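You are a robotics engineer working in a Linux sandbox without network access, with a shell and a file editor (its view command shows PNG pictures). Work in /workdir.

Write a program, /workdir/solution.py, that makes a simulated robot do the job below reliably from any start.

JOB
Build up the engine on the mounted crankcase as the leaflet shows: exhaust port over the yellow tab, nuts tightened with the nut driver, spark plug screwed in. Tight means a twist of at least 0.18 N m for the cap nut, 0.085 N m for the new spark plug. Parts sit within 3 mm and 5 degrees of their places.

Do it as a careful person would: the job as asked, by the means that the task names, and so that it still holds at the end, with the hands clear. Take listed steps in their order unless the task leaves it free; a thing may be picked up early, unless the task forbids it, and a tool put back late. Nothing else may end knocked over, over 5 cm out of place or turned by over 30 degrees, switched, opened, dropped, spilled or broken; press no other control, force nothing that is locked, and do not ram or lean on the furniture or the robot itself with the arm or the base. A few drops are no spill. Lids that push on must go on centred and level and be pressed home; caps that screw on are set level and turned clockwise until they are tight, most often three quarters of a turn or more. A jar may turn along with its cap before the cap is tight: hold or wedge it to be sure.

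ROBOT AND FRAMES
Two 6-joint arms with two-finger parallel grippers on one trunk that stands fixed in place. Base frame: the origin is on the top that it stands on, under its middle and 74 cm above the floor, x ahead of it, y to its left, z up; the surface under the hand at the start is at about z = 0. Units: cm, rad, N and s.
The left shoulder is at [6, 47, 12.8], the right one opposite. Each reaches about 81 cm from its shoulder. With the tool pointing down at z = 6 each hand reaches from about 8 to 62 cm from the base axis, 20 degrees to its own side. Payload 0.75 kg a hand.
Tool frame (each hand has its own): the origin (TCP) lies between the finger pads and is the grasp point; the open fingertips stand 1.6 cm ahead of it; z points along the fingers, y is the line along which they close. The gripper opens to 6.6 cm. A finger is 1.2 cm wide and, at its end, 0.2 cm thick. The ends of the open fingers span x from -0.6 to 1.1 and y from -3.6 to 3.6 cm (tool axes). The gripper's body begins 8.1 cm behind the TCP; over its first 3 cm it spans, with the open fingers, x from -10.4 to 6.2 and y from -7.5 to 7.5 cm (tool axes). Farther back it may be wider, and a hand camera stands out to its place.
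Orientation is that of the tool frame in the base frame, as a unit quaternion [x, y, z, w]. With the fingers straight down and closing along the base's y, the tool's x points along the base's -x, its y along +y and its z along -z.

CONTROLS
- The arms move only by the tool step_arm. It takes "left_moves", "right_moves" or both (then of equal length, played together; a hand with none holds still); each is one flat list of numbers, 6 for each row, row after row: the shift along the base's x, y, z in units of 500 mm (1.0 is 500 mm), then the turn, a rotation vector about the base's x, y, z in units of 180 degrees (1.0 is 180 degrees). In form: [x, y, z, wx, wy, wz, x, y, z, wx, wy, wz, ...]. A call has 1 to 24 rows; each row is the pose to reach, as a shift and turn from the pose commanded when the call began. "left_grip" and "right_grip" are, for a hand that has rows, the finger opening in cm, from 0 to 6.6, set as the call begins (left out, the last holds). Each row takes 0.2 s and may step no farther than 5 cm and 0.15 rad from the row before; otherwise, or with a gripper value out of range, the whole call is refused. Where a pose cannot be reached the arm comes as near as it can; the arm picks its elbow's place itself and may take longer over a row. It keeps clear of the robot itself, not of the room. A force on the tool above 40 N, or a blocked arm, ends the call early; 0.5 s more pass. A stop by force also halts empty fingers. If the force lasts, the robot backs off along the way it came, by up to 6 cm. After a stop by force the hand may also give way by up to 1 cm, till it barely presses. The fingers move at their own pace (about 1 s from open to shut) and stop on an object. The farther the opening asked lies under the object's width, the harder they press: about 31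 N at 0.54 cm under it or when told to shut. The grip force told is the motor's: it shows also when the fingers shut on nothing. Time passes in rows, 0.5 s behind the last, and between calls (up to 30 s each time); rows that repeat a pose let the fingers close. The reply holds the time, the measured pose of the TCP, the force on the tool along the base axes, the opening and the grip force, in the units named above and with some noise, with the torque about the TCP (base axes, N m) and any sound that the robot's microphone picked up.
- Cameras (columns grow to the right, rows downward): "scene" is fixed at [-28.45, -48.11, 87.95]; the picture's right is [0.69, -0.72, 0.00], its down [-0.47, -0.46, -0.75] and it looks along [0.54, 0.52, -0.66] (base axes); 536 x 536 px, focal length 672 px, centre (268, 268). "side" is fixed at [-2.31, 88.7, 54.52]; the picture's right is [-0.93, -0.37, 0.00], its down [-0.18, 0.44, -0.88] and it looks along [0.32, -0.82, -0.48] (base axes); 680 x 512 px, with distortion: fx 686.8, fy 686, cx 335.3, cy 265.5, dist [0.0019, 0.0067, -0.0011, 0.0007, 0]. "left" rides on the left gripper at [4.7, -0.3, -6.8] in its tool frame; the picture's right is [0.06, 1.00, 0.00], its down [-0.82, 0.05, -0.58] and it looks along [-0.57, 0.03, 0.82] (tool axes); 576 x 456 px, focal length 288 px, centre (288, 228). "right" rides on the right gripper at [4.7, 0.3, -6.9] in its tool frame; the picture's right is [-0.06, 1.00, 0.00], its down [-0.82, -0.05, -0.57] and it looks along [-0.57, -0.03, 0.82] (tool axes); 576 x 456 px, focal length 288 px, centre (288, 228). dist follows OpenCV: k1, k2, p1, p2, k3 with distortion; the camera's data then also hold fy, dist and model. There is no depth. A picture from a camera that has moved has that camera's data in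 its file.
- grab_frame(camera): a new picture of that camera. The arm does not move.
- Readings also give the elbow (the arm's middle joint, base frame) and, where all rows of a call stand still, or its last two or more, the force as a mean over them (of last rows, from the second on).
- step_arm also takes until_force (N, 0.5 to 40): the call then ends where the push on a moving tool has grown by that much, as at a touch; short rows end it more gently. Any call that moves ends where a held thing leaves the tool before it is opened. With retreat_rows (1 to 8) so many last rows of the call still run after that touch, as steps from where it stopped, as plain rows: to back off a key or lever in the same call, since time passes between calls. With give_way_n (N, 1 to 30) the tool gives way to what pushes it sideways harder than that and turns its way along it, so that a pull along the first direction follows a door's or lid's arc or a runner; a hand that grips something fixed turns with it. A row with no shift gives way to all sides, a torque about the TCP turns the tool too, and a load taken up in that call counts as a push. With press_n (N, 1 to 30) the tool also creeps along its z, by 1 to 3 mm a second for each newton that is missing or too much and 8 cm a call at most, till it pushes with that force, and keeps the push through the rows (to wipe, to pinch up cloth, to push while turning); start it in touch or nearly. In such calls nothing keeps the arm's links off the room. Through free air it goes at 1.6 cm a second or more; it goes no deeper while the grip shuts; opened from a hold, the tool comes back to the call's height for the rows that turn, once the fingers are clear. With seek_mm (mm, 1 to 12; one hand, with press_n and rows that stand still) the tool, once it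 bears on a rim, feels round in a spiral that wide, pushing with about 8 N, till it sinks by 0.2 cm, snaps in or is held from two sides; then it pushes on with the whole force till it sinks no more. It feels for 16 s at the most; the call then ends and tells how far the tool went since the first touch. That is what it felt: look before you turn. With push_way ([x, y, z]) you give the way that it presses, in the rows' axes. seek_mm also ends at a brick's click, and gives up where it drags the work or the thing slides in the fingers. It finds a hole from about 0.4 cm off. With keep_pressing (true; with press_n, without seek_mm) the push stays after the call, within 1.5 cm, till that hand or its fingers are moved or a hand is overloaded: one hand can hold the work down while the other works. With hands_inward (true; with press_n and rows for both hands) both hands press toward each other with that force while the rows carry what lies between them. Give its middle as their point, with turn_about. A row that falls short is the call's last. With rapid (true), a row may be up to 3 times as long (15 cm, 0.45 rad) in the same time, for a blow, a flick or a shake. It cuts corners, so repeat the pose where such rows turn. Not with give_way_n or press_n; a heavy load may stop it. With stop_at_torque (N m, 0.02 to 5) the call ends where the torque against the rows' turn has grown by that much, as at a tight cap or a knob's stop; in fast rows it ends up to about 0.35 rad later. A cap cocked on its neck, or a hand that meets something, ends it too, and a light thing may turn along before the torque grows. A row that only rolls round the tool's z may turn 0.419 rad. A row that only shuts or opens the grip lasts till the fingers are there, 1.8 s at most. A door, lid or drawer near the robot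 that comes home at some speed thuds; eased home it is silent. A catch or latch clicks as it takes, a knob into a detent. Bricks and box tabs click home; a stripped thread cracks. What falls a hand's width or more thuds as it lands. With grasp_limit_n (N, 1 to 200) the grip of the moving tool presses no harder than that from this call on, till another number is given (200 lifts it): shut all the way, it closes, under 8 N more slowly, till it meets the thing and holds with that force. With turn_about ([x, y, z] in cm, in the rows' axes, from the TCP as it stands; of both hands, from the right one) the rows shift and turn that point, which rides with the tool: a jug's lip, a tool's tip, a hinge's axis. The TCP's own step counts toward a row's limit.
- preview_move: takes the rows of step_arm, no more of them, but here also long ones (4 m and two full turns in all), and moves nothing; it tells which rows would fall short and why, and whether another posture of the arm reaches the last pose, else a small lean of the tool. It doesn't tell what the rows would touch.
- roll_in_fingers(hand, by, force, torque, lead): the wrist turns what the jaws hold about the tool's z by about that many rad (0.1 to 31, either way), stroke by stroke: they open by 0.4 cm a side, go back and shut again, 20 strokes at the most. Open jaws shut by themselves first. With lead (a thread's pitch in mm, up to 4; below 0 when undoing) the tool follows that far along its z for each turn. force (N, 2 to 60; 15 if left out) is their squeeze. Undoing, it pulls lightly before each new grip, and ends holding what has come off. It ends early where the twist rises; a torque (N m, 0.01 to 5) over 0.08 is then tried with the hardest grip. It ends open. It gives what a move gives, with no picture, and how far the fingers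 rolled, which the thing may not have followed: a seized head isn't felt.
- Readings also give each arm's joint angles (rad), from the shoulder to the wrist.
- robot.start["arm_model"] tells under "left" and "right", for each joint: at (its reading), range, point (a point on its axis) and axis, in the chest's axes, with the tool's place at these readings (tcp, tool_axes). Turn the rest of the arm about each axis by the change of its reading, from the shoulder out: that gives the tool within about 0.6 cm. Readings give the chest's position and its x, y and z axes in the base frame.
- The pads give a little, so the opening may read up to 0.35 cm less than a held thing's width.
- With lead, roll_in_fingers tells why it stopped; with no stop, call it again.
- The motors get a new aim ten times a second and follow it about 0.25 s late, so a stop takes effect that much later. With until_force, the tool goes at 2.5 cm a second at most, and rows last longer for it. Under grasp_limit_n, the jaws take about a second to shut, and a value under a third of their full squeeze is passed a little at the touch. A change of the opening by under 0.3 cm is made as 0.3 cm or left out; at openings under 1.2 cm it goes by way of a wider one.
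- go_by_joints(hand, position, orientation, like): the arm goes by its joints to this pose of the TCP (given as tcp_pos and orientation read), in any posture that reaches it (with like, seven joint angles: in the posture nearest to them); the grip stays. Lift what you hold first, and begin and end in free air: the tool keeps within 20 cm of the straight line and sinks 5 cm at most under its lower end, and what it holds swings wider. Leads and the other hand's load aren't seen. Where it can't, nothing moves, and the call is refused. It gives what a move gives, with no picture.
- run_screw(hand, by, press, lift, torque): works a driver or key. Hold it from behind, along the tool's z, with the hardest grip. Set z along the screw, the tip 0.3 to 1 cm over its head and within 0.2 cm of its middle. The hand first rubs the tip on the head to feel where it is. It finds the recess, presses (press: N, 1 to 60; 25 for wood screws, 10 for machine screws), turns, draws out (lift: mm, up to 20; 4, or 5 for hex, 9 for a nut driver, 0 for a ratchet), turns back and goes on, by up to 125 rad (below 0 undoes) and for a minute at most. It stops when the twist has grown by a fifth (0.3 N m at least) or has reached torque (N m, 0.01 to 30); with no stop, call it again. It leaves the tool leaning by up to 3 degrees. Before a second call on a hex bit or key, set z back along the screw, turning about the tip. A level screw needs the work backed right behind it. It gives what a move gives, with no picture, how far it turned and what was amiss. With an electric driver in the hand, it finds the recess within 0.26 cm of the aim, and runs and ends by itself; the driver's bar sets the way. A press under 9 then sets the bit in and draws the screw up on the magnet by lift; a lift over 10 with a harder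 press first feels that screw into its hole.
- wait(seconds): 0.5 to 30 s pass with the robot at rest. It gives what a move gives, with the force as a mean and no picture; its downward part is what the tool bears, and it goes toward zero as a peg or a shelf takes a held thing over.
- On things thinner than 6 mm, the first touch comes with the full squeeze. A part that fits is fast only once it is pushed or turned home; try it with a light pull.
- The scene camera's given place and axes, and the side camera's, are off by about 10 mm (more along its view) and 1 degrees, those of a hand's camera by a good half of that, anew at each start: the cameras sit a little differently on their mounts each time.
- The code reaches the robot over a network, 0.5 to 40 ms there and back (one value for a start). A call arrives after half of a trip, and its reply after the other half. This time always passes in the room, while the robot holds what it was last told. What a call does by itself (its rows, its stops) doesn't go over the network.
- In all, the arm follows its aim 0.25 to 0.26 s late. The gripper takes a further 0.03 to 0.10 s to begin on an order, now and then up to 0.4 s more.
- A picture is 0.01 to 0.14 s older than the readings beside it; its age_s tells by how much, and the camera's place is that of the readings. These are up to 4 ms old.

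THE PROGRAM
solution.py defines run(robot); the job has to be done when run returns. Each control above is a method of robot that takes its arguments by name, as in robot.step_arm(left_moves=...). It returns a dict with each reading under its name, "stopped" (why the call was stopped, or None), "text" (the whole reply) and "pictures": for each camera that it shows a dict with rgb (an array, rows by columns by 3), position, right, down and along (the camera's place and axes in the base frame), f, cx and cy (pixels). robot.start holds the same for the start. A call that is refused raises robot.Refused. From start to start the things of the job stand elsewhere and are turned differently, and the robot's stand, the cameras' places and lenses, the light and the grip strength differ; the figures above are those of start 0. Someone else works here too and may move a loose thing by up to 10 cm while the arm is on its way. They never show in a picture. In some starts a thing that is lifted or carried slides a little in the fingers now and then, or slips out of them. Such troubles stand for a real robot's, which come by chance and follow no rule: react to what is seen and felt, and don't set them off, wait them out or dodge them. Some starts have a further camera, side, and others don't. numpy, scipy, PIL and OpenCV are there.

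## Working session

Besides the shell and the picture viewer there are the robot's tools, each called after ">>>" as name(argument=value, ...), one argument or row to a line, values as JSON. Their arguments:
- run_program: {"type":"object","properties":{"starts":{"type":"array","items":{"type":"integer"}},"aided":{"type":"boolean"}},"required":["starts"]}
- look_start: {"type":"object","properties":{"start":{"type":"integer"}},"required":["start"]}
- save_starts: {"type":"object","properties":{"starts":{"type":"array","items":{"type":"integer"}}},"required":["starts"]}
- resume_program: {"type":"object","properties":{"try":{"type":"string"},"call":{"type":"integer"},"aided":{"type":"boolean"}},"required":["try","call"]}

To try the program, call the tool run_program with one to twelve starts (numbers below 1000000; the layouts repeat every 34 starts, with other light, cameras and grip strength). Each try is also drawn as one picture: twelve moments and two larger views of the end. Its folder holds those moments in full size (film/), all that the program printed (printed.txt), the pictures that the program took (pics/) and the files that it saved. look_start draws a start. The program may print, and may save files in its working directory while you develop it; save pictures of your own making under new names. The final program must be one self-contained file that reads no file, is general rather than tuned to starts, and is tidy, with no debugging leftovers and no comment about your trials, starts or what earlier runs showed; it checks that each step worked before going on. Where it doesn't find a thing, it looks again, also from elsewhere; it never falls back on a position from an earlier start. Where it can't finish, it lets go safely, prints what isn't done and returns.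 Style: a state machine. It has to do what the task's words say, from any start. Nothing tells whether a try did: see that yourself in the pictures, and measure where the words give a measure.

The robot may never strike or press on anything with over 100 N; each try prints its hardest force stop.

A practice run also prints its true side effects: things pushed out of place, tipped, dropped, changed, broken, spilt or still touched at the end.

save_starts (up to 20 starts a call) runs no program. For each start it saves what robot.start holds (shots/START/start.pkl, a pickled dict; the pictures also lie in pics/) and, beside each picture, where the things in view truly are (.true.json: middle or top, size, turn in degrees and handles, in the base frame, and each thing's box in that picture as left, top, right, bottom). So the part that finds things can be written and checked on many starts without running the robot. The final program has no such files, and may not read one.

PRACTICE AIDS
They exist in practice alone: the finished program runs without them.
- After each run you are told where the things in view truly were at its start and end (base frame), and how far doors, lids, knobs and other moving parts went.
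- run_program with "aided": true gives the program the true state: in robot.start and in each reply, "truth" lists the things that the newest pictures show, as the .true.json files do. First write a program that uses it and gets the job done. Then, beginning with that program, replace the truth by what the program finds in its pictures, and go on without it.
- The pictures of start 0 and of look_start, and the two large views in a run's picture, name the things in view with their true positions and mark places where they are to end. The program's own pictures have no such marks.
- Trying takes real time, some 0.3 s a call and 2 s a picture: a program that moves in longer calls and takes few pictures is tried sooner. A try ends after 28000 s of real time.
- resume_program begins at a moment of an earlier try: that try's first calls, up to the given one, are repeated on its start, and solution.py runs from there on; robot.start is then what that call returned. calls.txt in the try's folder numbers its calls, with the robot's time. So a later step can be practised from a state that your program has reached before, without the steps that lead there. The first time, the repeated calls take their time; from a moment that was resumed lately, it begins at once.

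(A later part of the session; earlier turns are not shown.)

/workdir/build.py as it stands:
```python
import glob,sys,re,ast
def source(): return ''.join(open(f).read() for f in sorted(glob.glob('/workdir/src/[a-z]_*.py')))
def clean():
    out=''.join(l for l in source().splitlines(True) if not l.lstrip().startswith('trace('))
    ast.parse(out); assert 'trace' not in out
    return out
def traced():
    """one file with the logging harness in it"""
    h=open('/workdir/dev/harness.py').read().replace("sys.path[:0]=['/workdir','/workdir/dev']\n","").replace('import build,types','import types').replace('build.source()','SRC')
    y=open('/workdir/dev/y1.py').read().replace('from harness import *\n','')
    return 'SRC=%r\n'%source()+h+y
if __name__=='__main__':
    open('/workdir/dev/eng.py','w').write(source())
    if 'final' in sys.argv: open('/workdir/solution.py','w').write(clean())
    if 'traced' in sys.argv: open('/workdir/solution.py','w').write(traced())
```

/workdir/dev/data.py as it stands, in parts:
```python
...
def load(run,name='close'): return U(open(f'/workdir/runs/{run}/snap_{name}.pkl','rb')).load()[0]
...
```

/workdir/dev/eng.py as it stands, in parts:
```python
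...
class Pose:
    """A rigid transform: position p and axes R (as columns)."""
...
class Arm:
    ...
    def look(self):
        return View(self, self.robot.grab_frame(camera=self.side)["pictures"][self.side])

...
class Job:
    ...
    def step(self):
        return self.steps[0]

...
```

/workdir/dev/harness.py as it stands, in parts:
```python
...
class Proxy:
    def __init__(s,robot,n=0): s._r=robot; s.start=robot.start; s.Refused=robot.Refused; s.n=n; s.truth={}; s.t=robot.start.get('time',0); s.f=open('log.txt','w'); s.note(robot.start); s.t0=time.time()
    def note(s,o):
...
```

>>> run_program(
  starts=[102,103,104,105,107,110,114,116,120,125,131,133],
)

```text
start 102: the program crashed; ended at 183 s after 78 calls; force stops 0; side effects: none; picture: runs/023_start102/film.png
truly, at the start (base frame, cm): green base gasket middle [41.8, 45.0, 1.6], turned -106.0 degrees; finned cylinder barrel middle [21.7, 29.5, 2.7], turned -172.0 degrees; copper head gasket middle [39.2, 35.7, 1.6], turned -106.0 degrees; cylinder head middle [37.0, 19.9, 1.3], turned -3.0 degrees; cap nut middle [19.9, 15.5, 0.7], turned -175.0 degrees; cap nut middle [43.9, 2.9, 0.7], turned 83.0 degrees; cap nut middle [46.0, -18.4, 0.7], turned -121.0 degrees; cap nut middle [35.0, -23.4, 2.3], turned 154.0 degrees; new spark plug middle [19.3, 3.8, 1.0], turned -14.0 degrees; teal nut driver middle [48.4, -32.5, 8.5], turned -63.0 degrees; gasket rest middle [40.5, 40.3, 0.8], turned -106.0 degrees; nut driver stand middle [48.4, -32.5, 2.0], turned -63.0 degrees; peg board middle [33.9, -19.7, 1.0], turned -86.0 degrees
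truly, at the end (base frame, cm): green base gasket middle [41.8, 45.0, 1.6], turned -106.0 degrees; finned cylinder barrel middle [21.7, 29.5, 2.7], turned -172.0 degrees; copper head gasket middle [39.2, 35.7, 1.6], turned -106.0 degrees; cylinder head middle [37.0, 19.9, 1.3], turned -3.0 degrees; cap nut middle [19.9, 15.5, 0.7], turned -175.0 degrees; cap nut middle [43.9, 2.9, 0.7], turned 83.0 degrees; cap nut middle [46.0, -18.4, 0.7], turned -121.0 degrees; cap nut middle [35.0, -23.4, 2.3], turned 154.0 degrees; new spark plug middle [19.3, 3.8, 1.0], turned -14.0 degrees; gasket rest middle [40.5, 40.3, 0.8], turned -106.0 degrees; engine leaflet middle [61.9, -3.1, 13.3], turned -97.0 degrees; peg board middle [33.9, -19.7, 1.0], turned -86.0 degrees; teal nut driver middle [48.4, -32.5, 8.5], turned -63.0 degrees; nut driver stand middle [48.4, -32.5, 2.0], turned -63.0 degrees
Traceback (most recent call last):
  File "solution.py", line 105, in run
    try: job.run(getattr(job,state))
         ~~~~~~~^^^^^^^^^^^^^^^^^^^^
  File "/workdir/runs/023_start102/eng_used.py", line 2054, in run
    state = state()
  File "/workdir/runs/023_start102/eng_used.py", line 2068, in find
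    return self.decide if thing.pose is not None and self.hands.inspect(thing, self.failures > 0) else self.search
                                                     ~~~~~~~~~~~~~~~~~~^^^^^^^^^^^^^^^^^^^^^^^^^^
  File "/workdir/runs/023_start102/eng_used.py", line 1632, in inspect
    views = self.look_at(point, 11 + thing.radius, (0, 90) if disturbed else (0,),
  File "/workdir/runs/023_start102/eng_used.py", line 1579, in look_at
    views.append(arm.look())
                 ~~~~~~~~^^
  File "solution.py", line 60, in l
    T=[t for t in getattr(rob,'last_truth',[]) if key in t['name']]
                  ~~~~~~~^^^^^^^^^^^^^^^^^^^^^
TypeError: 'function' object is not iterable

start 103: the program crashed; ended at 183 s after 78 calls; force stops 0; side effects: none; picture: runs/023_start103/film.png
truly, at the start (base frame, cm): green base gasket middle [49.7, 36.3, 1.6], turned -76.0 degrees; finned cylinder barrel middle [18.2, 3.0, 2.7], turned 144.0 degrees; copper head gasket middle [52.0, 27.0, 1.6], turned -76.0 degrees; cylinder head middle [35.0, 47.0, 1.3], turned 32.0 degrees; cap nut middle [35.8, -25.4, 0.7], turned -119.0 degrees; cap nut middle [30.6, -38.3, 0.7], turned 52.0 degrees; cap nut middle [27.1, 9.8, 0.7], turned -55.0 degrees; cap nut middle [45.9, -12.8, 0.7], turned -136.0 degrees; new spark plug middle [36.8, -9.7, 1.0], turned 118.0 degrees; peg board middle [28.5, -28.5, 1.0], turned -64.0 degrees; gasket rest middle [50.8, 31.6, 0.8], turned -76.0 degrees; engine leaflet middle [61.4, -2.1, 13.3], turned -98.0 degrees; teal nut driver middle [27.0, -45.6, 8.5], turned -107.0 degrees
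truly, at the end (base frame, cm): green base gasket middle [49.7, 36.3, 1.6], turned -76.0 degrees; finned cylinder barrel middle [18.2, 3.0, 2.7], turned 144.0 degrees; copper head gasket middle [52.0, 27.0, 1.6], turned -76.0 degrees; cylinder head middle [35.0, 47.0, 1.3], turned 32.0 degrees; cap nut middle [35.8, -25.4, 0.7], turned -119.0 degrees; cap nut middle [30.6, -38.3, 0.7], turned 52.0 degrees; cap nut middle [27.1, 9.8, 0.7], turned -55.0 degrees; cap nut middle [45.9, -12.8, 0.7], turned -136.0 degrees; new spark plug middle [36.8, -9.7, 1.0], turned 118.0 degrees; gasket rest middle [50.8, 31.6, 0.8], turned -76.0 degrees; engine leaflet middle [61.4, -2.1, 13.3], turned -98.0 degrees; peg board middle [28.5, -28.5, 1.0], turned -64.0 degrees
Traceback (most recent call last):
  File "solution.py", line 105, in run
    try: job.run(getattr(job,state))
         ~~~~~~~^^^^^^^^^^^^^^^^^^^^
  File "/workdir/runs/023_start103/eng_used.py", line 2054, in run
    state = state()
  File "/workdir/runs/023_start103/eng_used.py", line 2068, in find
    return self.decide if thing.pose is not None and self.hands.inspect(thing, self.failures > 0) else self.search
                                                     ~~~~~~~~~~~~~~~~~~^^^^^^^^^^^^^^^^^^^^^^^^^^
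  File "/workdir/runs/023_start103/eng_used.py", line 1632, in inspect
    views = self.look_at(point, 11 + thing.radius, (0, 90) if disturbed else (0,),
  File "/workdir/runs/023_start103/eng_used.py", line 1579, in look_at
    views.append(arm.look())
                 ~~~~~~~~^^
  File "solution.py", line 60, in l
    T=[t for t in getattr(rob,'last_truth',[]) if key in t['name']]
                  ~~~~~~~^^^^^^^^^^^^^^^^^^^^^
TypeError: 'function' object is not iterable

start 104: the program crashed; ended at 180 s after 77 calls; force stops 0; side effects: none; picture: runs/023_start104/film.png
truly, at the start (base frame, cm): green base gasket middle [31.3, 33.4, 1.6], turned -93.0 degrees; finned cylinder barrel middle [40.8, -2.0, 2.7], turned -91.0 degrees; copper head gasket middle [30.8, 23.8, 1.6], turned -93.0 degrees; cylinder head middle [37.0, 9.1, 1.3], turned -16.0 degrees; cap nut middle [18.5, -12.2, 0.7], turned -160.0 degrees; cap nut middle [22.2, -5.9, 1.5], turned 116.0 degrees; cap nut middle [36.4, -35.1, 0.7], turned -17.0 degrees; cap nut middle [39.8, -31.6, 0.7], turned -21.0 degrees; new spark plug middle [8.9, -17.5, 1.0], turned 151.0 degrees; peg board middle [30.5, -29.9, 1.0], turned -92.0 degrees; teal nut driver middle [38.6, -46.5, 8.5], turned -67.0 degrees; gasket rest middle [31.1, 28.6, 0.8], turned -93.0 degrees; engine leaflet middle [60.0, -3.4, 13.3], turned -91.0 degrees; nut driver stand middle [38.6, -46.5, 2.0], turned -67.0 degrees
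truly, at the end (base frame, cm): green base gasket middle [31.3, 33.4, 1.6], turned -93.0 degrees; finned cylinder barrel middle [40.8, -2.0, 2.7], turned -91.0 degrees; copper head gasket middle [30.8, 23.8, 1.6], turned -93.0 degrees; cylinder head middle [37.0, 9.1, 1.3], turned -16.0 degrees; cap nut middle [18.5, -12.2, 0.7], turned -160.0 degrees; cap nut middle [22.2, -5.9, 1.5], turned 116.0 degrees; cap nut middle [36.4, -35.1, 0.7], turned -17.0 degrees; cap nut middle [39.8, -31.6, 0.7], turned -21.0 degrees; new spark plug middle [8.9, -17.5, 1.0], turned 151.0 degrees; gasket rest middle [31.1, 28.6, 0.8], turned -93.0 degrees; peg board middle [30.5, -29.9, 1.0], turned -92.0 degrees; engine leaflet middle [60.0, -3.4, 13.3], turned -91.0 degrees; teal nut driver middle [38.6, -46.5, 8.5], turned -67.0 degrees
Traceback (most recent call last):
  File "solution.py", line 105, in run
    try: job.run(getattr(job,state))
         ~~~~~~~^^^^^^^^^^^^^^^^^^^^
  File "/workdir/runs/023_start104/eng_used.py", line 2054, in run
    state = state()
  File "/workdir/runs/023_start104/eng_used.py", line 2068, in find
    return self.decide if thing.pose is not None and self.hands.inspect(thing, self.failures > 0) else self.search
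                                                     ~~~~~~~~~~~~~~~~~~^^^^^^^^^^^^^^^^^^^^^^^^^^
  File "/workdir/runs/023_start104/eng_used.py", line 1632, in inspect
    views = self.look_at(point, 11 + thing.radius, (0, 90) if disturbed else (0,),
  File "/workdir/runs/023_start104/eng_used.py", line 1579, in look_at
    views.append(arm.look())
                 ~~~~~~~~^^
  File "solution.py", line 60, in l
    T=[t for t in getattr(rob,'last_truth',[]) if key in t['name']]
                  ~~~~~~~^^^^^^^^^^^^^^^^^^^^^
TypeError: 'function' object is not iterable

start 105: the program crashed; ended at 188 s after 81 calls; force stops 0; side effects: none; picture: runs/023_start105/film.png
truly, at the start (base frame, cm): green base gasket middle [39.0, 33.4, 1.6], turned -121.0 degrees; finned cylinder barrel middle [35.7, 8.4, 2.7], turned 10.0 degrees; copper head gasket middle [34.1, 25.2, 1.6], turned -121.0 degrees; cylinder head middle [15.5, 16.4, 1.3], turned 13.0 degrees; cap nut middle [32.1, -27.3, 2.3], turned -102.0 degrees; cap nut middle [26.8, -26.4, 0.7], turned 136.0 degrees; cap nut middle [40.8, -8.9, 0.7], turned 7.0 degrees; cap nut middle [23.7, -5.8, 0.7], turned 46.0 degrees; new spark plug middle [15.8, -5.5, 1.0], turned -148.0 degrees; peg board middle [36.3, -22.5, 1.0], turned -102.0 degrees; gasket rest middle [36.6, 29.3, 0.8], turned -121.0 degrees; engine leaflet middle [62.0, -8.0, 13.3], turned -93.0 degrees; teal nut driver middle [28.9, -46.3, 8.5], turned -91.0 degrees
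truly, at the end (base frame, cm): green base gasket middle [39.0, 33.4, 1.6], turned -121.0 degrees; finned cylinder barrel middle [35.7, 8.4, 2.7], turned 10.0 degrees; copper head gasket middle [34.1, 25.2, 1.6], turned -121.0 degrees; cylinder head middle [15.5, 16.4, 1.3], turned 13.0 degrees; cap nut middle [32.1, -27.3, 2.3], turned -102.0 degrees; cap nut middle [26.8, -26.4, 0.7], turned 136.0 degrees; cap nut middle [40.8, -8.9, 0.7], turned 7.0 degrees; cap nut middle [23.7, -5.8, 0.7], turned 46.0 degrees; new spark plug middle [15.8, -5.5, 1.0], turned -148.0 degrees; gasket rest middle [36.6, 29.3, 0.8], turned -121.0 degrees; peg board middle [36.3, -22.5, 1.0], turned -102.0 degrees; engine leaflet middle [62.0, -8.0, 13.3], turned -93.0 degrees; teal nut driver middle [28.9, -46.3, 8.5], turned -91.0 degrees
Traceback (most recent call last):
  File "solution.py", line 105, in run
    try: job.run(getattr(job,state))
         ~~~~~~~^^^^^^^^^^^^^^^^^^^^
  File "/workdir/runs/023_start105/eng_used.py", line 2054, in run
    state = state()
  File "/workdir/runs/023_start105/eng_used.py", line 2068, in find
    return self.decide if thing.pose is not None and self.hands.inspect(thing, self.failures > 0) else self.search
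                                                     ~~~~~~~~~~~~~~~~~~^^^^^^^^^^^^^^^^^^^^^^^^^^
  File "/workdir/runs/023_start105/eng_used.py", line 1632, in inspect
    views = self.look_at(point, 11 + thing.radius, (0, 90) if disturbed else (0,),
  File "/workdir/runs/023_start105/eng_used.py", line 1579, in look_at
    views.append(arm.look())
                 ~~~~~~~~^^
  File "solution.py", line 60, in l
    T=[t for t in getattr(rob,'last_truth',[]) if key in t['name']]
                  ~~~~~~~^^^^^^^^^^^^^^^^^^^^^
TypeError: 'function' object is not iterable

start 107: the program crashed; ended at 186 s after 76 calls; force stops 0; side effects: none; picture: runs/023_start107/film.png
truly, at the start (base frame, cm): green base gasket middle [21.0, 25.1, 1.6], turned -57.0 degrees; finned cylinder barrel middle [-0.3, 10.6, 2.7], turned -76.0 degrees; copper head gasket middle [26.3, 17.1, 1.6], turned -57.0 degrees; cylinder head middle [12.1, 4.1, 1.3], turned -61.0 degrees; cap nut middle [33.0, 2.2, 0.7], turned 130.0 degrees; cap nut middle [29.0, -4.6, 0.7], turned -19.0 degrees; cap nut middle [12.8, -20.4, 0.7], turned -69.0 degrees; cap nut middle [33.5, 8.0, 0.7], turned 50.0 degrees; new spark plug middle [40.0, -20.5, 1.0], turned -154.0 degrees; gasket rest middle [23.6, 21.1, 0.8], turned -57.0 degrees; engine leaflet middle [49.7, 11.7, 13.3], turned -98.0 degrees; peg board middle [21.7, -18.1, 1.0], turned -123.0 degrees; teal nut driver middle [34.9, -41.8, 8.5], turned -116.0 degrees; nut driver stand middle [34.9, -41.8, 2.0], turned -116.0 degrees
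truly, at the end (base frame, cm): green base gasket middle [21.0, 25.1, 1.6], turned -57.0 degrees; finned cylinder barrel middle [-0.3, 10.6, 2.7], turned -76.0 degrees; copper head gasket middle [26.3, 17.1, 1.6], turned -57.0 degrees; cylinder head middle [12.1, 4.1, 1.3], turned -61.0 degrees; cap nut middle [33.0, 2.2, 0.7], turned 130.0 degrees; cap nut middle [29.0, -4.6, 0.7], turned -19.0 degrees; cap nut middle [12.8, -20.4, 0.7], turned -69.0 degrees; cap nut middle [33.5, 8.0, 0.7], turned 50.0 degrees; new spark plug middle [40.0, -20.5, 1.0], turned -154.0 degrees; gasket rest middle [23.6, 21.1, 0.8], turned -57.0 degrees; teal nut driver middle [34.9, -41.8, 8.5], turned -116.0 degrees; engine leaflet middle [49.7, 11.7, 13.3], turned -98.0 degrees; nut driver stand middle [34.9, -41.8, 2.0], turned -116.0 degrees; peg board middle [21.7, -18.1, 1.0], turned -123.0 degrees
Traceback (most recent call last):
  File "solution.py", line 105, in run
    try: job.run(getattr(job,state))
         ~~~~~~~^^^^^^^^^^^^^^^^^^^^
  File "/workdir/runs/023_start107/eng_used.py", line 2054, in run
    state = state()
  File "/workdir/runs/023_start107/eng_used.py", line 2068, in find
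    return self.decide if thing.pose is not None and self.hands.inspect(thing, self.failures > 0) else self.search
                                                     ~~~~~~~~~~~~~~~~~~^^^^^^^^^^^^^^^^^^^^^^^^^^
  File "/workdir/runs/023_start107/eng_used.py", line 1632, in inspect
    views = self.look_at(point, 11 + thing.radius, (0, 90) if disturbed else (0,),
  File "/workdir/runs/023_start107/eng_used.py", line 1579, in look_at
    views.append(arm.look())
                 ~~~~~~~~^^
  File "solution.py", line 60, in l
    T=[t for t in getattr(rob,'last_truth',[]) if key in t['name']]
                  ~~~~~~~^^^^^^^^^^^^^^^^^^^^^
TypeError: 'function' object is not iterable

start 110: the program crashed; ended at 179 s after 79 calls; force stops 0; side effects: none; picture: runs/023_start110/film.png
truly, at the start (base frame, cm): green base gasket middle [23.3, 29.8, 1.6], turned -75.0 degrees; finned cylinder barrel middle [0.6, 15.2, 2.7], turned -65.0 degrees; copper head gasket middle [25.8, 20.6, 1.6], turned -75.0 degrees; cylinder head middle [13.9, 28.0, 1.3], turned -91.0 degrees; cap nut middle [34.2, -4.9, 0.7], turned 64.0 degrees; cap nut middle [25.8, 1.6, 0.7], turned 72.0 degrees; cap nut middle [26.8, -23.3, 0.7], turned -80.0 degrees; cap nut middle [15.8, -28.4, 0.7], turned 93.0 degrees; new spark plug middle [30.8, 8.7, 1.0], turned -33.0 degrees; gasket rest middle [24.6, 25.2, 0.8], turned -75.0 degrees; engine leaflet middle [49.6, 5.8, 13.3], turned -83.0 degrees; peg board middle [20.7, -21.9, 1.0], turned -81.0 degrees; teal nut driver middle [28.1, -37.9, 8.5], turned -99.0 degrees; nut driver stand middle [28.1, -37.9, 2.0], turned -99.0 degrees
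truly, at the end (base frame, cm): green base gasket middle [23.3, 29.8, 1.6], turned -75.0 degrees; finned cylinder barrel middle [0.6, 15.2, 2.7], turned -65.0 degrees; copper head gasket middle [25.8, 20.6, 1.6], turned -75.0 degrees; cylinder head middle [13.9, 28.0, 1.3], turned -91.0 degrees; cap nut middle [34.2, -4.9, 0.7], turned 64.0 degrees; cap nut middle [25.8, 1.6, 0.7], turned 72.0 degrees; cap nut middle [26.8, -23.3, 0.7], turned -80.0 degrees; cap nut middle [15.8, -28.4, 0.7], turned 93.0 degrees; new spark plug middle [30.8, 8.7, 1.0], turned -33.0 degrees; gasket rest middle [24.6, 25.2, 0.8], turned -75.0 degrees; teal nut driver middle [28.1, -37.9, 8.5], turned -99.0 degrees; nut driver stand middle [28.1, -37.9, 2.0], turned -99.0 degrees; engine leaflet middle [49.6, 5.8, 13.3], turned -83.0 degrees; peg board middle [20.7, -21.9, 1.0], turned -81.0 degrees
Traceback (most recent call last):
  File "solution.py", line 105, in run
    try: job.run(getattr(job,state))
         ~~~~~~~^^^^^^^^^^^^^^^^^^^^
  File "/workdir/runs/023_start110/eng_used.py", line 2054, in run
    state = state()
  File "/workdir/runs/023_start110/eng_used.py", line 2068, in find
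    return self.decide if thing.pose is not None and self.hands.inspect(thing, self.failures > 0) else self.search
                                                     ~~~~~~~~~~~~~~~~~~^^^^^^^^^^^^^^^^^^^^^^^^^^
  File "/workdir/runs/023_start110/eng_used.py", line 1632, in inspect
    views = self.look_at(point, 11 + thing.radius, (0, 90) if disturbed else (0,),
  File "/workdir/runs/023_start110/eng_used.py", line 1579, in look_at
    views.append(arm.look())
                 ~~~~~~~~^^
  File "solution.py", line 60, in l
    T=[t for t in getattr(rob,'last_truth',[]) if key in t['name']]
                  ~~~~~~~^^^^^^^^^^^^^^^^^^^^^
TypeError: 'function' object is not iterable

start 114: the program crashed; ended at 189 s after 80 calls; force stops 0; side effects: none; picture: runs/023_start114/film.png
truly, at the start (base frame, cm): green base gasket middle [34.7, 29.3, 1.6], turned -90.0 degrees; finned cylinder barrel middle [37.7, -15.2, 2.7], turned 165.0 degrees; copper head gasket middle [34.7, 19.7, 1.6], turned -90.0 degrees; cylinder head middle [37.0, 6.3, 1.3], turned -96.0 degrees; cap nut middle [23.4, -29.4, 0.7], turned 18.0 degrees; cap nut middle [28.1, -32.9, 2.3], turned -130.0 degrees; cap nut middle [19.0, -24.3, 0.7], turned -74.0 degrees; cap nut middle [27.4, -20.6, 0.7], turned 18.0 degrees; new spark plug middle [16.6, -4.0, 1.0], turned 161.0 degrees; gasket rest middle [34.7, 24.5, 0.8], turned -90.0 degrees; peg board middle [31.0, -30.0, 1.0], turned -90.0 degrees; engine leaflet middle [56.9, 2.2, 13.3], turned -93.0 degrees; teal nut driver middle [32.4, -44.5, 8.5], turned -100.0 degrees; nut driver stand middle [32.4, -44.5, 2.0], turned -100.0 degrees
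truly, at the end (base frame, cm): green base gasket middle [34.7, 29.3, 1.6], turned -90.0 degrees; finned cylinder barrel middle [37.7, -15.2, 2.7], turned 165.0 degrees; copper head gasket middle [34.7, 19.7, 1.6], turned -90.0 degrees; cylinder head middle [37.0, 6.3, 1.3], turned -96.0 degrees; cap nut middle [23.4, -29.4, 0.7], turned 18.0 degrees; cap nut middle [28.1, -32.9, 2.3], turned -130.0 degrees; cap nut middle [19.0, -24.3, 0.7], turned -74.0 degrees; cap nut middle [27.4, -20.6, 0.7], turned 18.0 degrees; new spark plug middle [16.6, -4.0, 1.0], turned 161.0 degrees; gasket rest middle [34.7, 24.5, 0.8], turned -90.0 degrees; teal nut driver middle [32.4, -44.5, 8.5], turned -100.0 degrees; nut driver stand middle [32.4, -44.5, 2.0], turned -100.0 degrees; engine leaflet middle [56.9, 2.2, 13.3], turned -93.0 degrees; peg board middle [31.0, -30.0, 1.0], turned -90.0 degrees
Traceback (most recent call last):
  File "solution.py", line 105, in run
    try: job.run(getattr(job,state))
         ~~~~~~~^^^^^^^^^^^^^^^^^^^^
  File "/workdir/runs/023_start114/eng_used.py", line 2054, in run
    state = state()
  File "/workdir/runs/023_start114/eng_used.py", line 2068, in find
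    return self.decide if thing.pose is not None and self.hands.inspect(thing, self.failures > 0) else self.search
                                                     ~~~~~~~~~~~~~~~~~~^^^^^^^^^^^^^^^^^^^^^^^^^^
  File "/workdir/runs/023_start114/eng_used.py", line 1632, in inspect
    views = self.look_at(point, 11 + thing.radius, (0, 90) if disturbed else (0,),
  File "/workdir/runs/023_start114/eng_used.py", line 1579, in look_at
    views.append(arm.look())
                 ~~~~~~~~^^
  File "solution.py", line 60, in l
    T=[t for t in getattr(rob,'last_truth',[]) if key in t['name']]
                  ~~~~~~~^^^^^^^^^^^^^^^^^^^^^
TypeError: 'function' object is not iterable

start 116: the program crashed; ended at 188 s after 80 calls; force stops 0; side effects: none; picture: runs/023_start116/film.png
truly, at the start (base frame, cm): green base gasket middle [44.3, 40.0, 1.6], turned -108.0 degrees; finned cylinder barrel middle [46.4, 5.7, 2.7], turned -9.0 degrees; copper head gasket middle [41.3, 30.9, 1.6], turned -108.0 degrees; cylinder head middle [20.4, 20.3, 1.3], turned 67.0 degrees; cap nut middle [44.3, -31.4, 0.7], turned -108.0 degrees; cap nut middle [24.1, -23.4, 0.7], turned -179.0 degrees; cap nut middle [24.7, -8.2, 0.7], turned -146.0 degrees; cap nut middle [27.1, -7.8, 0.7], turned -89.0 degrees; new spark plug middle [23.1, -12.3, 1.0], turned -7.0 degrees; peg board middle [36.0, -25.0, 1.0], turned -90.0 degrees; gasket rest middle [42.8, 35.5, 0.8], turned -108.0 degrees; teal nut driver middle [47.3, -39.5, 8.5], turned -82.0 degrees; engine leaflet middle [66.2, 5.2, 13.3], turned -92.0 degrees
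truly, at the end (base frame, cm): green base gasket middle [44.3, 40.0, 1.6], turned -108.0 degrees; finned cylinder barrel middle [46.4, 5.7, 2.7], turned -9.0 degrees; copper head gasket middle [41.3, 30.9, 1.6], turned -108.0 degrees; cylinder head middle [20.4, 20.3, 1.3], turned 67.0 degrees; cap nut middle [44.3, -31.4, 0.7], turned -108.0 degrees; cap nut middle [24.1, -23.4, 0.7], turned -179.0 degrees; cap nut middle [24.7, -8.2, 0.7], turned -146.0 degrees; cap nut middle [27.1, -7.8, 0.7], turned -89.0 degrees; new spark plug middle [23.1, -12.3, 1.0], turned -7.0 degrees; gasket rest middle [42.8, 35.5, 0.8], turned -108.0 degrees; peg board middle [36.0, -25.0, 1.0], turned -90.0 degrees; engine leaflet middle [66.2, 5.2, 13.3], turned -92.0 degrees; teal nut driver middle [47.3, -39.5, 8.5], turned -82.0 degrees
Traceback (most recent call last):
  File "solution.py", line 105, in run
    try: job.run(getattr(job,state))
         ~~~~~~~^^^^^^^^^^^^^^^^^^^^
  File "/workdir/runs/023_start116/eng_used.py", line 2054, in run
    state = state()
  File "/workdir/runs/023_start116/eng_used.py", line 2068, in find
    return self.decide if thing.pose is not None and self.hands.inspect(thing, self.failures > 0) else self.search
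                                                     ~~~~~~~~~~~~~~~~~~^^^^^^^^^^^^^^^^^^^^^^^^^^
  File "/workdir/runs/023_start116/eng_used.py", line 1632, in inspect
    views = self.look_at(point, 11 + thing.radius, (0, 90) if disturbed else (0,),
  File "/workdir/runs/023_start116/eng_used.py", line 1579, in look_at
    views.append(arm.look())
                 ~~~~~~~~^^
  File "solution.py", line 60, in l
    T=[t for t in getattr(rob,'last_truth',[]) if key in t['name']]
                  ~~~~~~~^^^^^^^^^^^^^^^^^^^^^
TypeError: 'function' object is not iterable

start 120: the program crashed; ended at 184 s after 84 calls; force stops 0; side effects: none; picture: runs/023_start120/film.png
truly, at the start (base frame, cm): green base gasket middle [49.2, 24.2, 1.6], turned -124.0 degrees; finned cylinder barrel middle [10.7, -1.1, 2.7], turned 0.0 degrees; copper head gasket middle [43.8, 16.2, 1.6], turned -124.0 degrees; cylinder head middle [31.9, 28.3, 1.3], turned 6.0 degrees; cap nut middle [43.4, -39.1, 0.7], turned 125.0 degrees; cap nut middle [48.7, 5.5, 0.7], turned 0.0 degrees; cap nut middle [30.5, -26.2, 0.7], turned -65.0 degrees; cap nut middle [46.8, -18.6, 0.7], turned -98.0 degrees; new spark plug middle [19.8, -11.5, 1.0], turned 87.0 degrees; peg board middle [36.5, -27.3, 1.0], turned -91.0 degrees; teal nut driver middle [40.1, -46.0, 8.5], turned -91.0 degrees; gasket rest middle [46.5, 20.2, 0.8], turned -124.0 degrees; nut driver stand middle [40.1, -46.0, 2.0], turned -91.0 degrees; engine leaflet middle [66.6, 3.1, 13.3], turned -89.0 degrees
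truly, at the end (base frame, cm): green base gasket middle [49.2, 24.2, 1.6], turned -124.0 degrees; finned cylinder barrel middle [10.7, -1.1, 2.7], turned 0.0 degrees; copper head gasket middle [43.8, 16.2, 1.6], turned -124.0 degrees; cylinder head middle [31.9, 28.3, 1.3], turned 6.0 degrees; cap nut middle [43.4, -39.1, 0.7], turned 125.0 degrees; cap nut middle [48.7, 5.5, 0.7], turned 0.0 degrees; cap nut middle [30.5, -26.2, 0.7], turned -65.0 degrees; cap nut middle [46.8, -18.6, 0.7], turned -98.0 degrees; new spark plug middle [19.8, -11.5, 1.0], turned 87.0 degrees; gasket rest middle [46.5, 20.2, 0.8], turned -124.0 degrees; teal nut driver middle [40.1, -46.0, 8.5], turned -91.0 degrees; engine leaflet middle [66.6, 3.1, 13.3], turned -89.0 degrees; nut driver stand middle [40.1, -46.0, 2.0], turned -91.0 degrees; peg board middle [36.5, -27.3, 1.0], turned -91.0 degrees
Traceback (most recent call last):
  File "solution.py", line 105, in run
    try: job.run(getattr(job,state))
         ~~~~~~~^^^^^^^^^^^^^^^^^^^^
  File "/workdir/runs/023_start120/eng_used.py", line 2054, in run
    state = state()
  File "/workdir/runs/023_start120/eng_used.py", line 2068, in find
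    return self.decide if thing.pose is not None and self.hands.inspect(thing, self.failures > 0) else self.search
                                                     ~~~~~~~~~~~~~~~~~~^^^^^^^^^^^^^^^^^^^^^^^^^^
  File "/workdir/runs/023_start120/eng_used.py", line 1632, in inspect
    views = self.look_at(point, 11 + thing.radius, (0, 90) if disturbed else (0,),
  File "/workdir/runs/023_start120/eng_used.py", line 1579, in look_at
    views.append(arm.look())
                 ~~~~~~~~^^
  File "solution.py", line 60, in l
    T=[t for t in getattr(rob,'last_truth',[]) if key in t['name']]
                  ~~~~~~~^^^^^^^^^^^^^^^^^^^^^
TypeError: 'function' object is not iterable

start 125: the program crashed; ended at 182 s after 79 calls; force stops 0; side effects: none; picture: runs/023_start125/film.png
truly, at the start (base frame, cm): green base gasket middle [40.8, 23.0, 1.6], turned -107.0 degrees; finned cylinder barrel middle [24.3, 20.3, 2.7], turned 92.0 degrees; copper head gasket middle [38.0, 13.8, 1.6], turned -107.0 degrees; cylinder head middle [16.0, 33.3, 1.3], turned 33.0 degrees; cap nut middle [24.1, -4.0, 0.7], turned -93.0 degrees; cap nut middle [25.8, -24.9, 2.3], turned 18.0 degrees; cap nut middle [30.7, -9.1, 0.7], turned 68.0 degrees; cap nut middle [37.6, -6.0, 0.7], turned 66.0 degrees; new spark plug middle [44.2, -34.4, 1.0], turned 23.0 degrees; peg board middle [25.6, -23.3, 1.0], turned -126.0 degrees; gasket rest middle [39.4, 18.4, 0.8], turned -107.0 degrees; teal nut driver middle [29.7, -40.7, 8.5], turned -112.0 degrees; engine leaflet middle [61.5, -9.9, 13.3], turned -96.0 degrees; nut driver stand middle [29.7, -40.7, 2.0], turned -112.0 degrees
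truly, at the end (base frame, cm): green base gasket middle [40.8, 23.0, 1.6], turned -107.0 degrees; finned cylinder barrel middle [24.3, 20.3, 2.7], turned 92.0 degrees; copper head gasket middle [38.0, 13.8, 1.6], turned -107.0 degrees; cylinder head middle [16.0, 33.3, 1.3], turned 33.0 degrees; cap nut middle [24.1, -4.0, 0.7], turned -93.0 degrees; cap nut middle [25.8, -24.9, 2.3], turned 18.0 degrees; cap nut middle [30.7, -9.1, 0.7], turned 68.0 degrees; cap nut middle [37.6, -6.0, 0.7], turned 66.0 degrees; new spark plug middle [44.2, -34.4, 1.0], turned 23.0 degrees; gasket rest middle [39.4, 18.4, 0.8], turned -107.0 degrees; teal nut driver middle [29.7, -40.7, 8.5], turned -112.0 degrees; nut driver stand middle [29.7, -40.7, 2.0], turned -112.0 degrees; engine leaflet middle [61.5, -9.9, 13.3], turned -96.0 degrees; peg board middle [25.6, -23.3, 1.0], turned -126.0 degrees
Traceback (most recent call last):
  File "solution.py", line 105, in run
    try: job.run(getattr(job,state))
         ~~~~~~~^^^^^^^^^^^^^^^^^^^^
  File "/workdir/runs/023_start125/eng_used.py", line 2054, in run
    state = state()
  File "/workdir/runs/023_start125/eng_used.py", line 2068, in find
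    return self.decide if thing.pose is not None and self.hands.inspect(thing, self.failures > 0) else self.search
                                                     ~~~~~~~~~~~~~~~~~~^^^^^^^^^^^^^^^^^^^^^^^^^^
  File "/workdir/runs/023_start125/eng_used.py", line 1632, in inspect
    views = self.look_at(point, 11 + thing.radius, (0, 90) if disturbed else (0,),
  File "/workdir/runs/023_start125/eng_used.py", line 1579, in look_at
    views.append(arm.look())
                 ~~~~~~~~^^
  File "solution.py", line 60, in l
    T=[t for t in getattr(rob,'last_truth',[]) if key in t['name']]
                  ~~~~~~~^^^^^^^^^^^^^^^^^^^^^
TypeError: 'function' object is not iterable

start 131: the program crashed; ended at 181 s after 78 calls; force stops 0; side effects: none; picture: runs/023_start131/film.png
truly, at the start (base frame, cm): green base gasket middle [30.6, 36.2, 1.6], turned -59.0 degrees; finned cylinder barrel middle [41.7, 16.6, 2.7], turned -77.0 degrees; copper head gasket middle [35.6, 28.0, 1.6], turned -59.0 degrees; cylinder head middle [16.4, 27.4, 1.3], turned -72.0 degrees; cap nut middle [34.7, -9.1, 0.7], turned 12.0 degrees; cap nut middle [40.7, -11.2, 0.7], turned 158.0 degrees; cap nut middle [44.3, -7.3, 0.7], turned -79.0 degrees; cap nut middle [45.0, 7.1, 0.7], turned -19.0 degrees; new spark plug middle [17.3, -13.5, 1.0], turned -69.0 degrees; gasket rest middle [33.1, 32.1, 0.8], turned -59.0 degrees; peg board middle [31.0, -25.0, 1.0], turned -90.0 degrees; engine leaflet middle [61.6, 6.5, 13.3], turned -92.0 degrees
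truly, at the end (base frame, cm): green base gasket middle [30.6, 36.2, 1.6], turned -59.0 degrees; finned cylinder barrel middle [41.7, 16.6, 2.7], turned -77.0 degrees; copper head gasket middle [35.6, 28.0, 1.6], turned -59.0 degrees; cylinder head middle [16.4, 27.4, 1.3], turned -72.0 degrees; cap nut middle [34.7, -9.1, 0.7], turned 12.0 degrees; cap nut middle [40.7, -11.2, 0.7], turned 158.0 degrees; cap nut middle [44.3, -7.3, 0.7], turned -79.0 degrees; cap nut middle [45.0, 7.1, 0.7], turned -19.0 degrees; new spark plug middle [17.3, -13.5, 1.0], turned -69.0 degrees; gasket rest middle [33.1, 32.1, 0.8], turned -59.0 degrees; peg board middle [31.0, -25.0, 1.0], turned -90.0 degrees; engine leaflet middle [61.6, 6.5, 13.3], turned -92.0 degrees
Traceback (most recent call last):
  File "solution.py", line 105, in run
    try: job.run(getattr(job,state))
         ~~~~~~~^^^^^^^^^^^^^^^^^^^^
  File "/workdir/runs/023_start131/eng_used.py", line 2054, in run
    state = state()
  File "/workdir/runs/023_start131/eng_used.py", line 2068, in find
    return self.decide if thing.pose is not None and self.hands.inspect(thing, self.failures > 0) else self.search
                                                     ~~~~~~~~~~~~~~~~~~^^^^^^^^^^^^^^^^^^^^^^^^^^
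  File "/workdir/runs/023_start131/eng_used.py", line 1632, in inspect
    views = self.look_at(point, 11 + thing.radius, (0, 90) if disturbed else (0,),
  File "/workdir/runs/023_start131/eng_used.py", line 1579, in look_at
    views.append(arm.look())
                 ~~~~~~~~^^
  File "solution.py", line 60, in l
    T=[t for t in getattr(rob,'last_truth',[]) if key in t['name']]
                  ~~~~~~~^^^^^^^^^^^^^^^^^^^^^
TypeError: 'function' object is not iterable

start 133: the program crashed; ended at 181 s after 80 calls; force stops 0; side effects: none; picture: runs/023_start133/film.png
truly, at the start (base frame, cm): green base gasket middle [32.4, 40.5, 1.6], turned -86.0 degrees; finned cylinder barrel middle [-0.5, 18.4, 2.7], turned -140.0 degrees; copper head gasket middle [33.2, 30.9, 1.6], turned -86.0 degrees; cylinder head middle [24.0, 19.2, 1.3], turned 161.0 degrees; cap nut middle [13.2, -18.2, 0.7], turned -158.0 degrees; cap nut middle [29.1, -28.3, 2.3], turned 174.0 degrees; cap nut middle [9.7, 9.7, 0.7], turned 10.0 degrees; cap nut middle [26.7, -3.4, 0.7], turned 113.0 degrees; new spark plug middle [19.0, -7.2, 1.0], turned -82.0 degrees; teal nut driver middle [25.1, -40.1, 8.5], turned -125.0 degrees; gasket rest middle [32.8, 35.7, 0.8], turned -86.0 degrees; nut driver stand middle [25.1, -40.1, 2.0], turned -125.0 degrees; peg board middle [26.1, -20.7, 1.0], turned -97.0 degrees; engine leaflet middle [49.3, 1.3, 13.3], turned -93.0 degrees
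truly, at the end (base frame, cm): green base gasket middle [32.4, 40.5, 1.6], turned -86.0 degrees; finned cylinder barrel middle [-0.5, 18.4, 2.7], turned -140.0 degrees; copper head gasket middle [33.2, 30.9, 1.6], turned -86.0 degrees; cylinder head middle [24.0, 19.2, 1.3], turned 161.0 degrees; cap nut middle [13.2, -18.2, 0.7], turned -158.0 degrees; cap nut middle [29.1, -28.3, 2.3], turned 174.0 degrees; cap nut middle [9.7, 9.7, 0.7], turned 10.0 degrees; cap nut middle [26.7, -3.4, 0.7], turned 113.0 degrees; new spark plug middle [19.0, -7.2, 1.0], turned -82.0 degrees; gasket rest middle [32.8, 35.7, 0.8], turned -86.0 degrees; engine leaflet middle [49.3, 1.3, 13.3], turned -93.0 degrees; peg board middle [26.1, -20.7, 1.0], turned -97.0 degrees
Traceback (most recent call last):
  File "solution.py", line 105, in run
    try: job.run(getattr(job,state))
         ~~~~~~~^^^^^^^^^^^^^^^^^^^^
  File "/workdir/runs/023_start133/eng_used.py", line 2054, in run
    state = state()
  File "/workdir/runs/023_start133/eng_used.py", line 2068, in find
    return self.decide if thing.pose is not None and self.hands.inspect(thing, self.failures > 0) else self.search
                                                     ~~~~~~~~~~~~~~~~~~^^^^^^^^^^^^^^^^^^^^^^^^^^
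  File "/workdir/runs/023_start133/eng_used.py", line 1632, in inspect
    views = self.look_at(point, 11 + thing.radius, (0, 90) if disturbed else (0,),
  File "/workdir/runs/023_start133/eng_used.py", line 1579, in look_at
    views.append(arm.look())
                 ~~~~~~~~^^
  File "solution.py", line 60, in l
    T=[t for t in getattr(rob,'last_truth',[]) if key in t['name']]
                  ~~~~~~~^^^^^^^^^^^^^^^^^^^^^
TypeError: 'function' object is not iterable
```

```bash
cd /workdir; sed -i "s/s.truth={}; /s.truth={}; s.last_truth=[]; /" dev/harness.py; python3 build.py traced; mkdir -p /tmp/t1 && cd /tmp/t1 && python3 - <<'E'
import sys,pickle,runpy
sys.path[:0]=['/workdir']
m=runpy.run_path('/workdir/solution.py')
st=pickle.load(open('/workdir/shots/0/start.pkl','rb'))
class R:
    start=st
    class Refused(Exception): pass
    def grab_frame(s,camera): return dict(pictures=st['pictures'],text='')
E,job,rob,state=m['start'](R()); m['limits'](E,job,rob,110,7)
job.hands.engine_error={'left':1}; job.step.thing.pose=E.Pose()
job.hands.arms[0].look(); print(open('log.txt').read())
E
```

```text
[1 0s]    look
```

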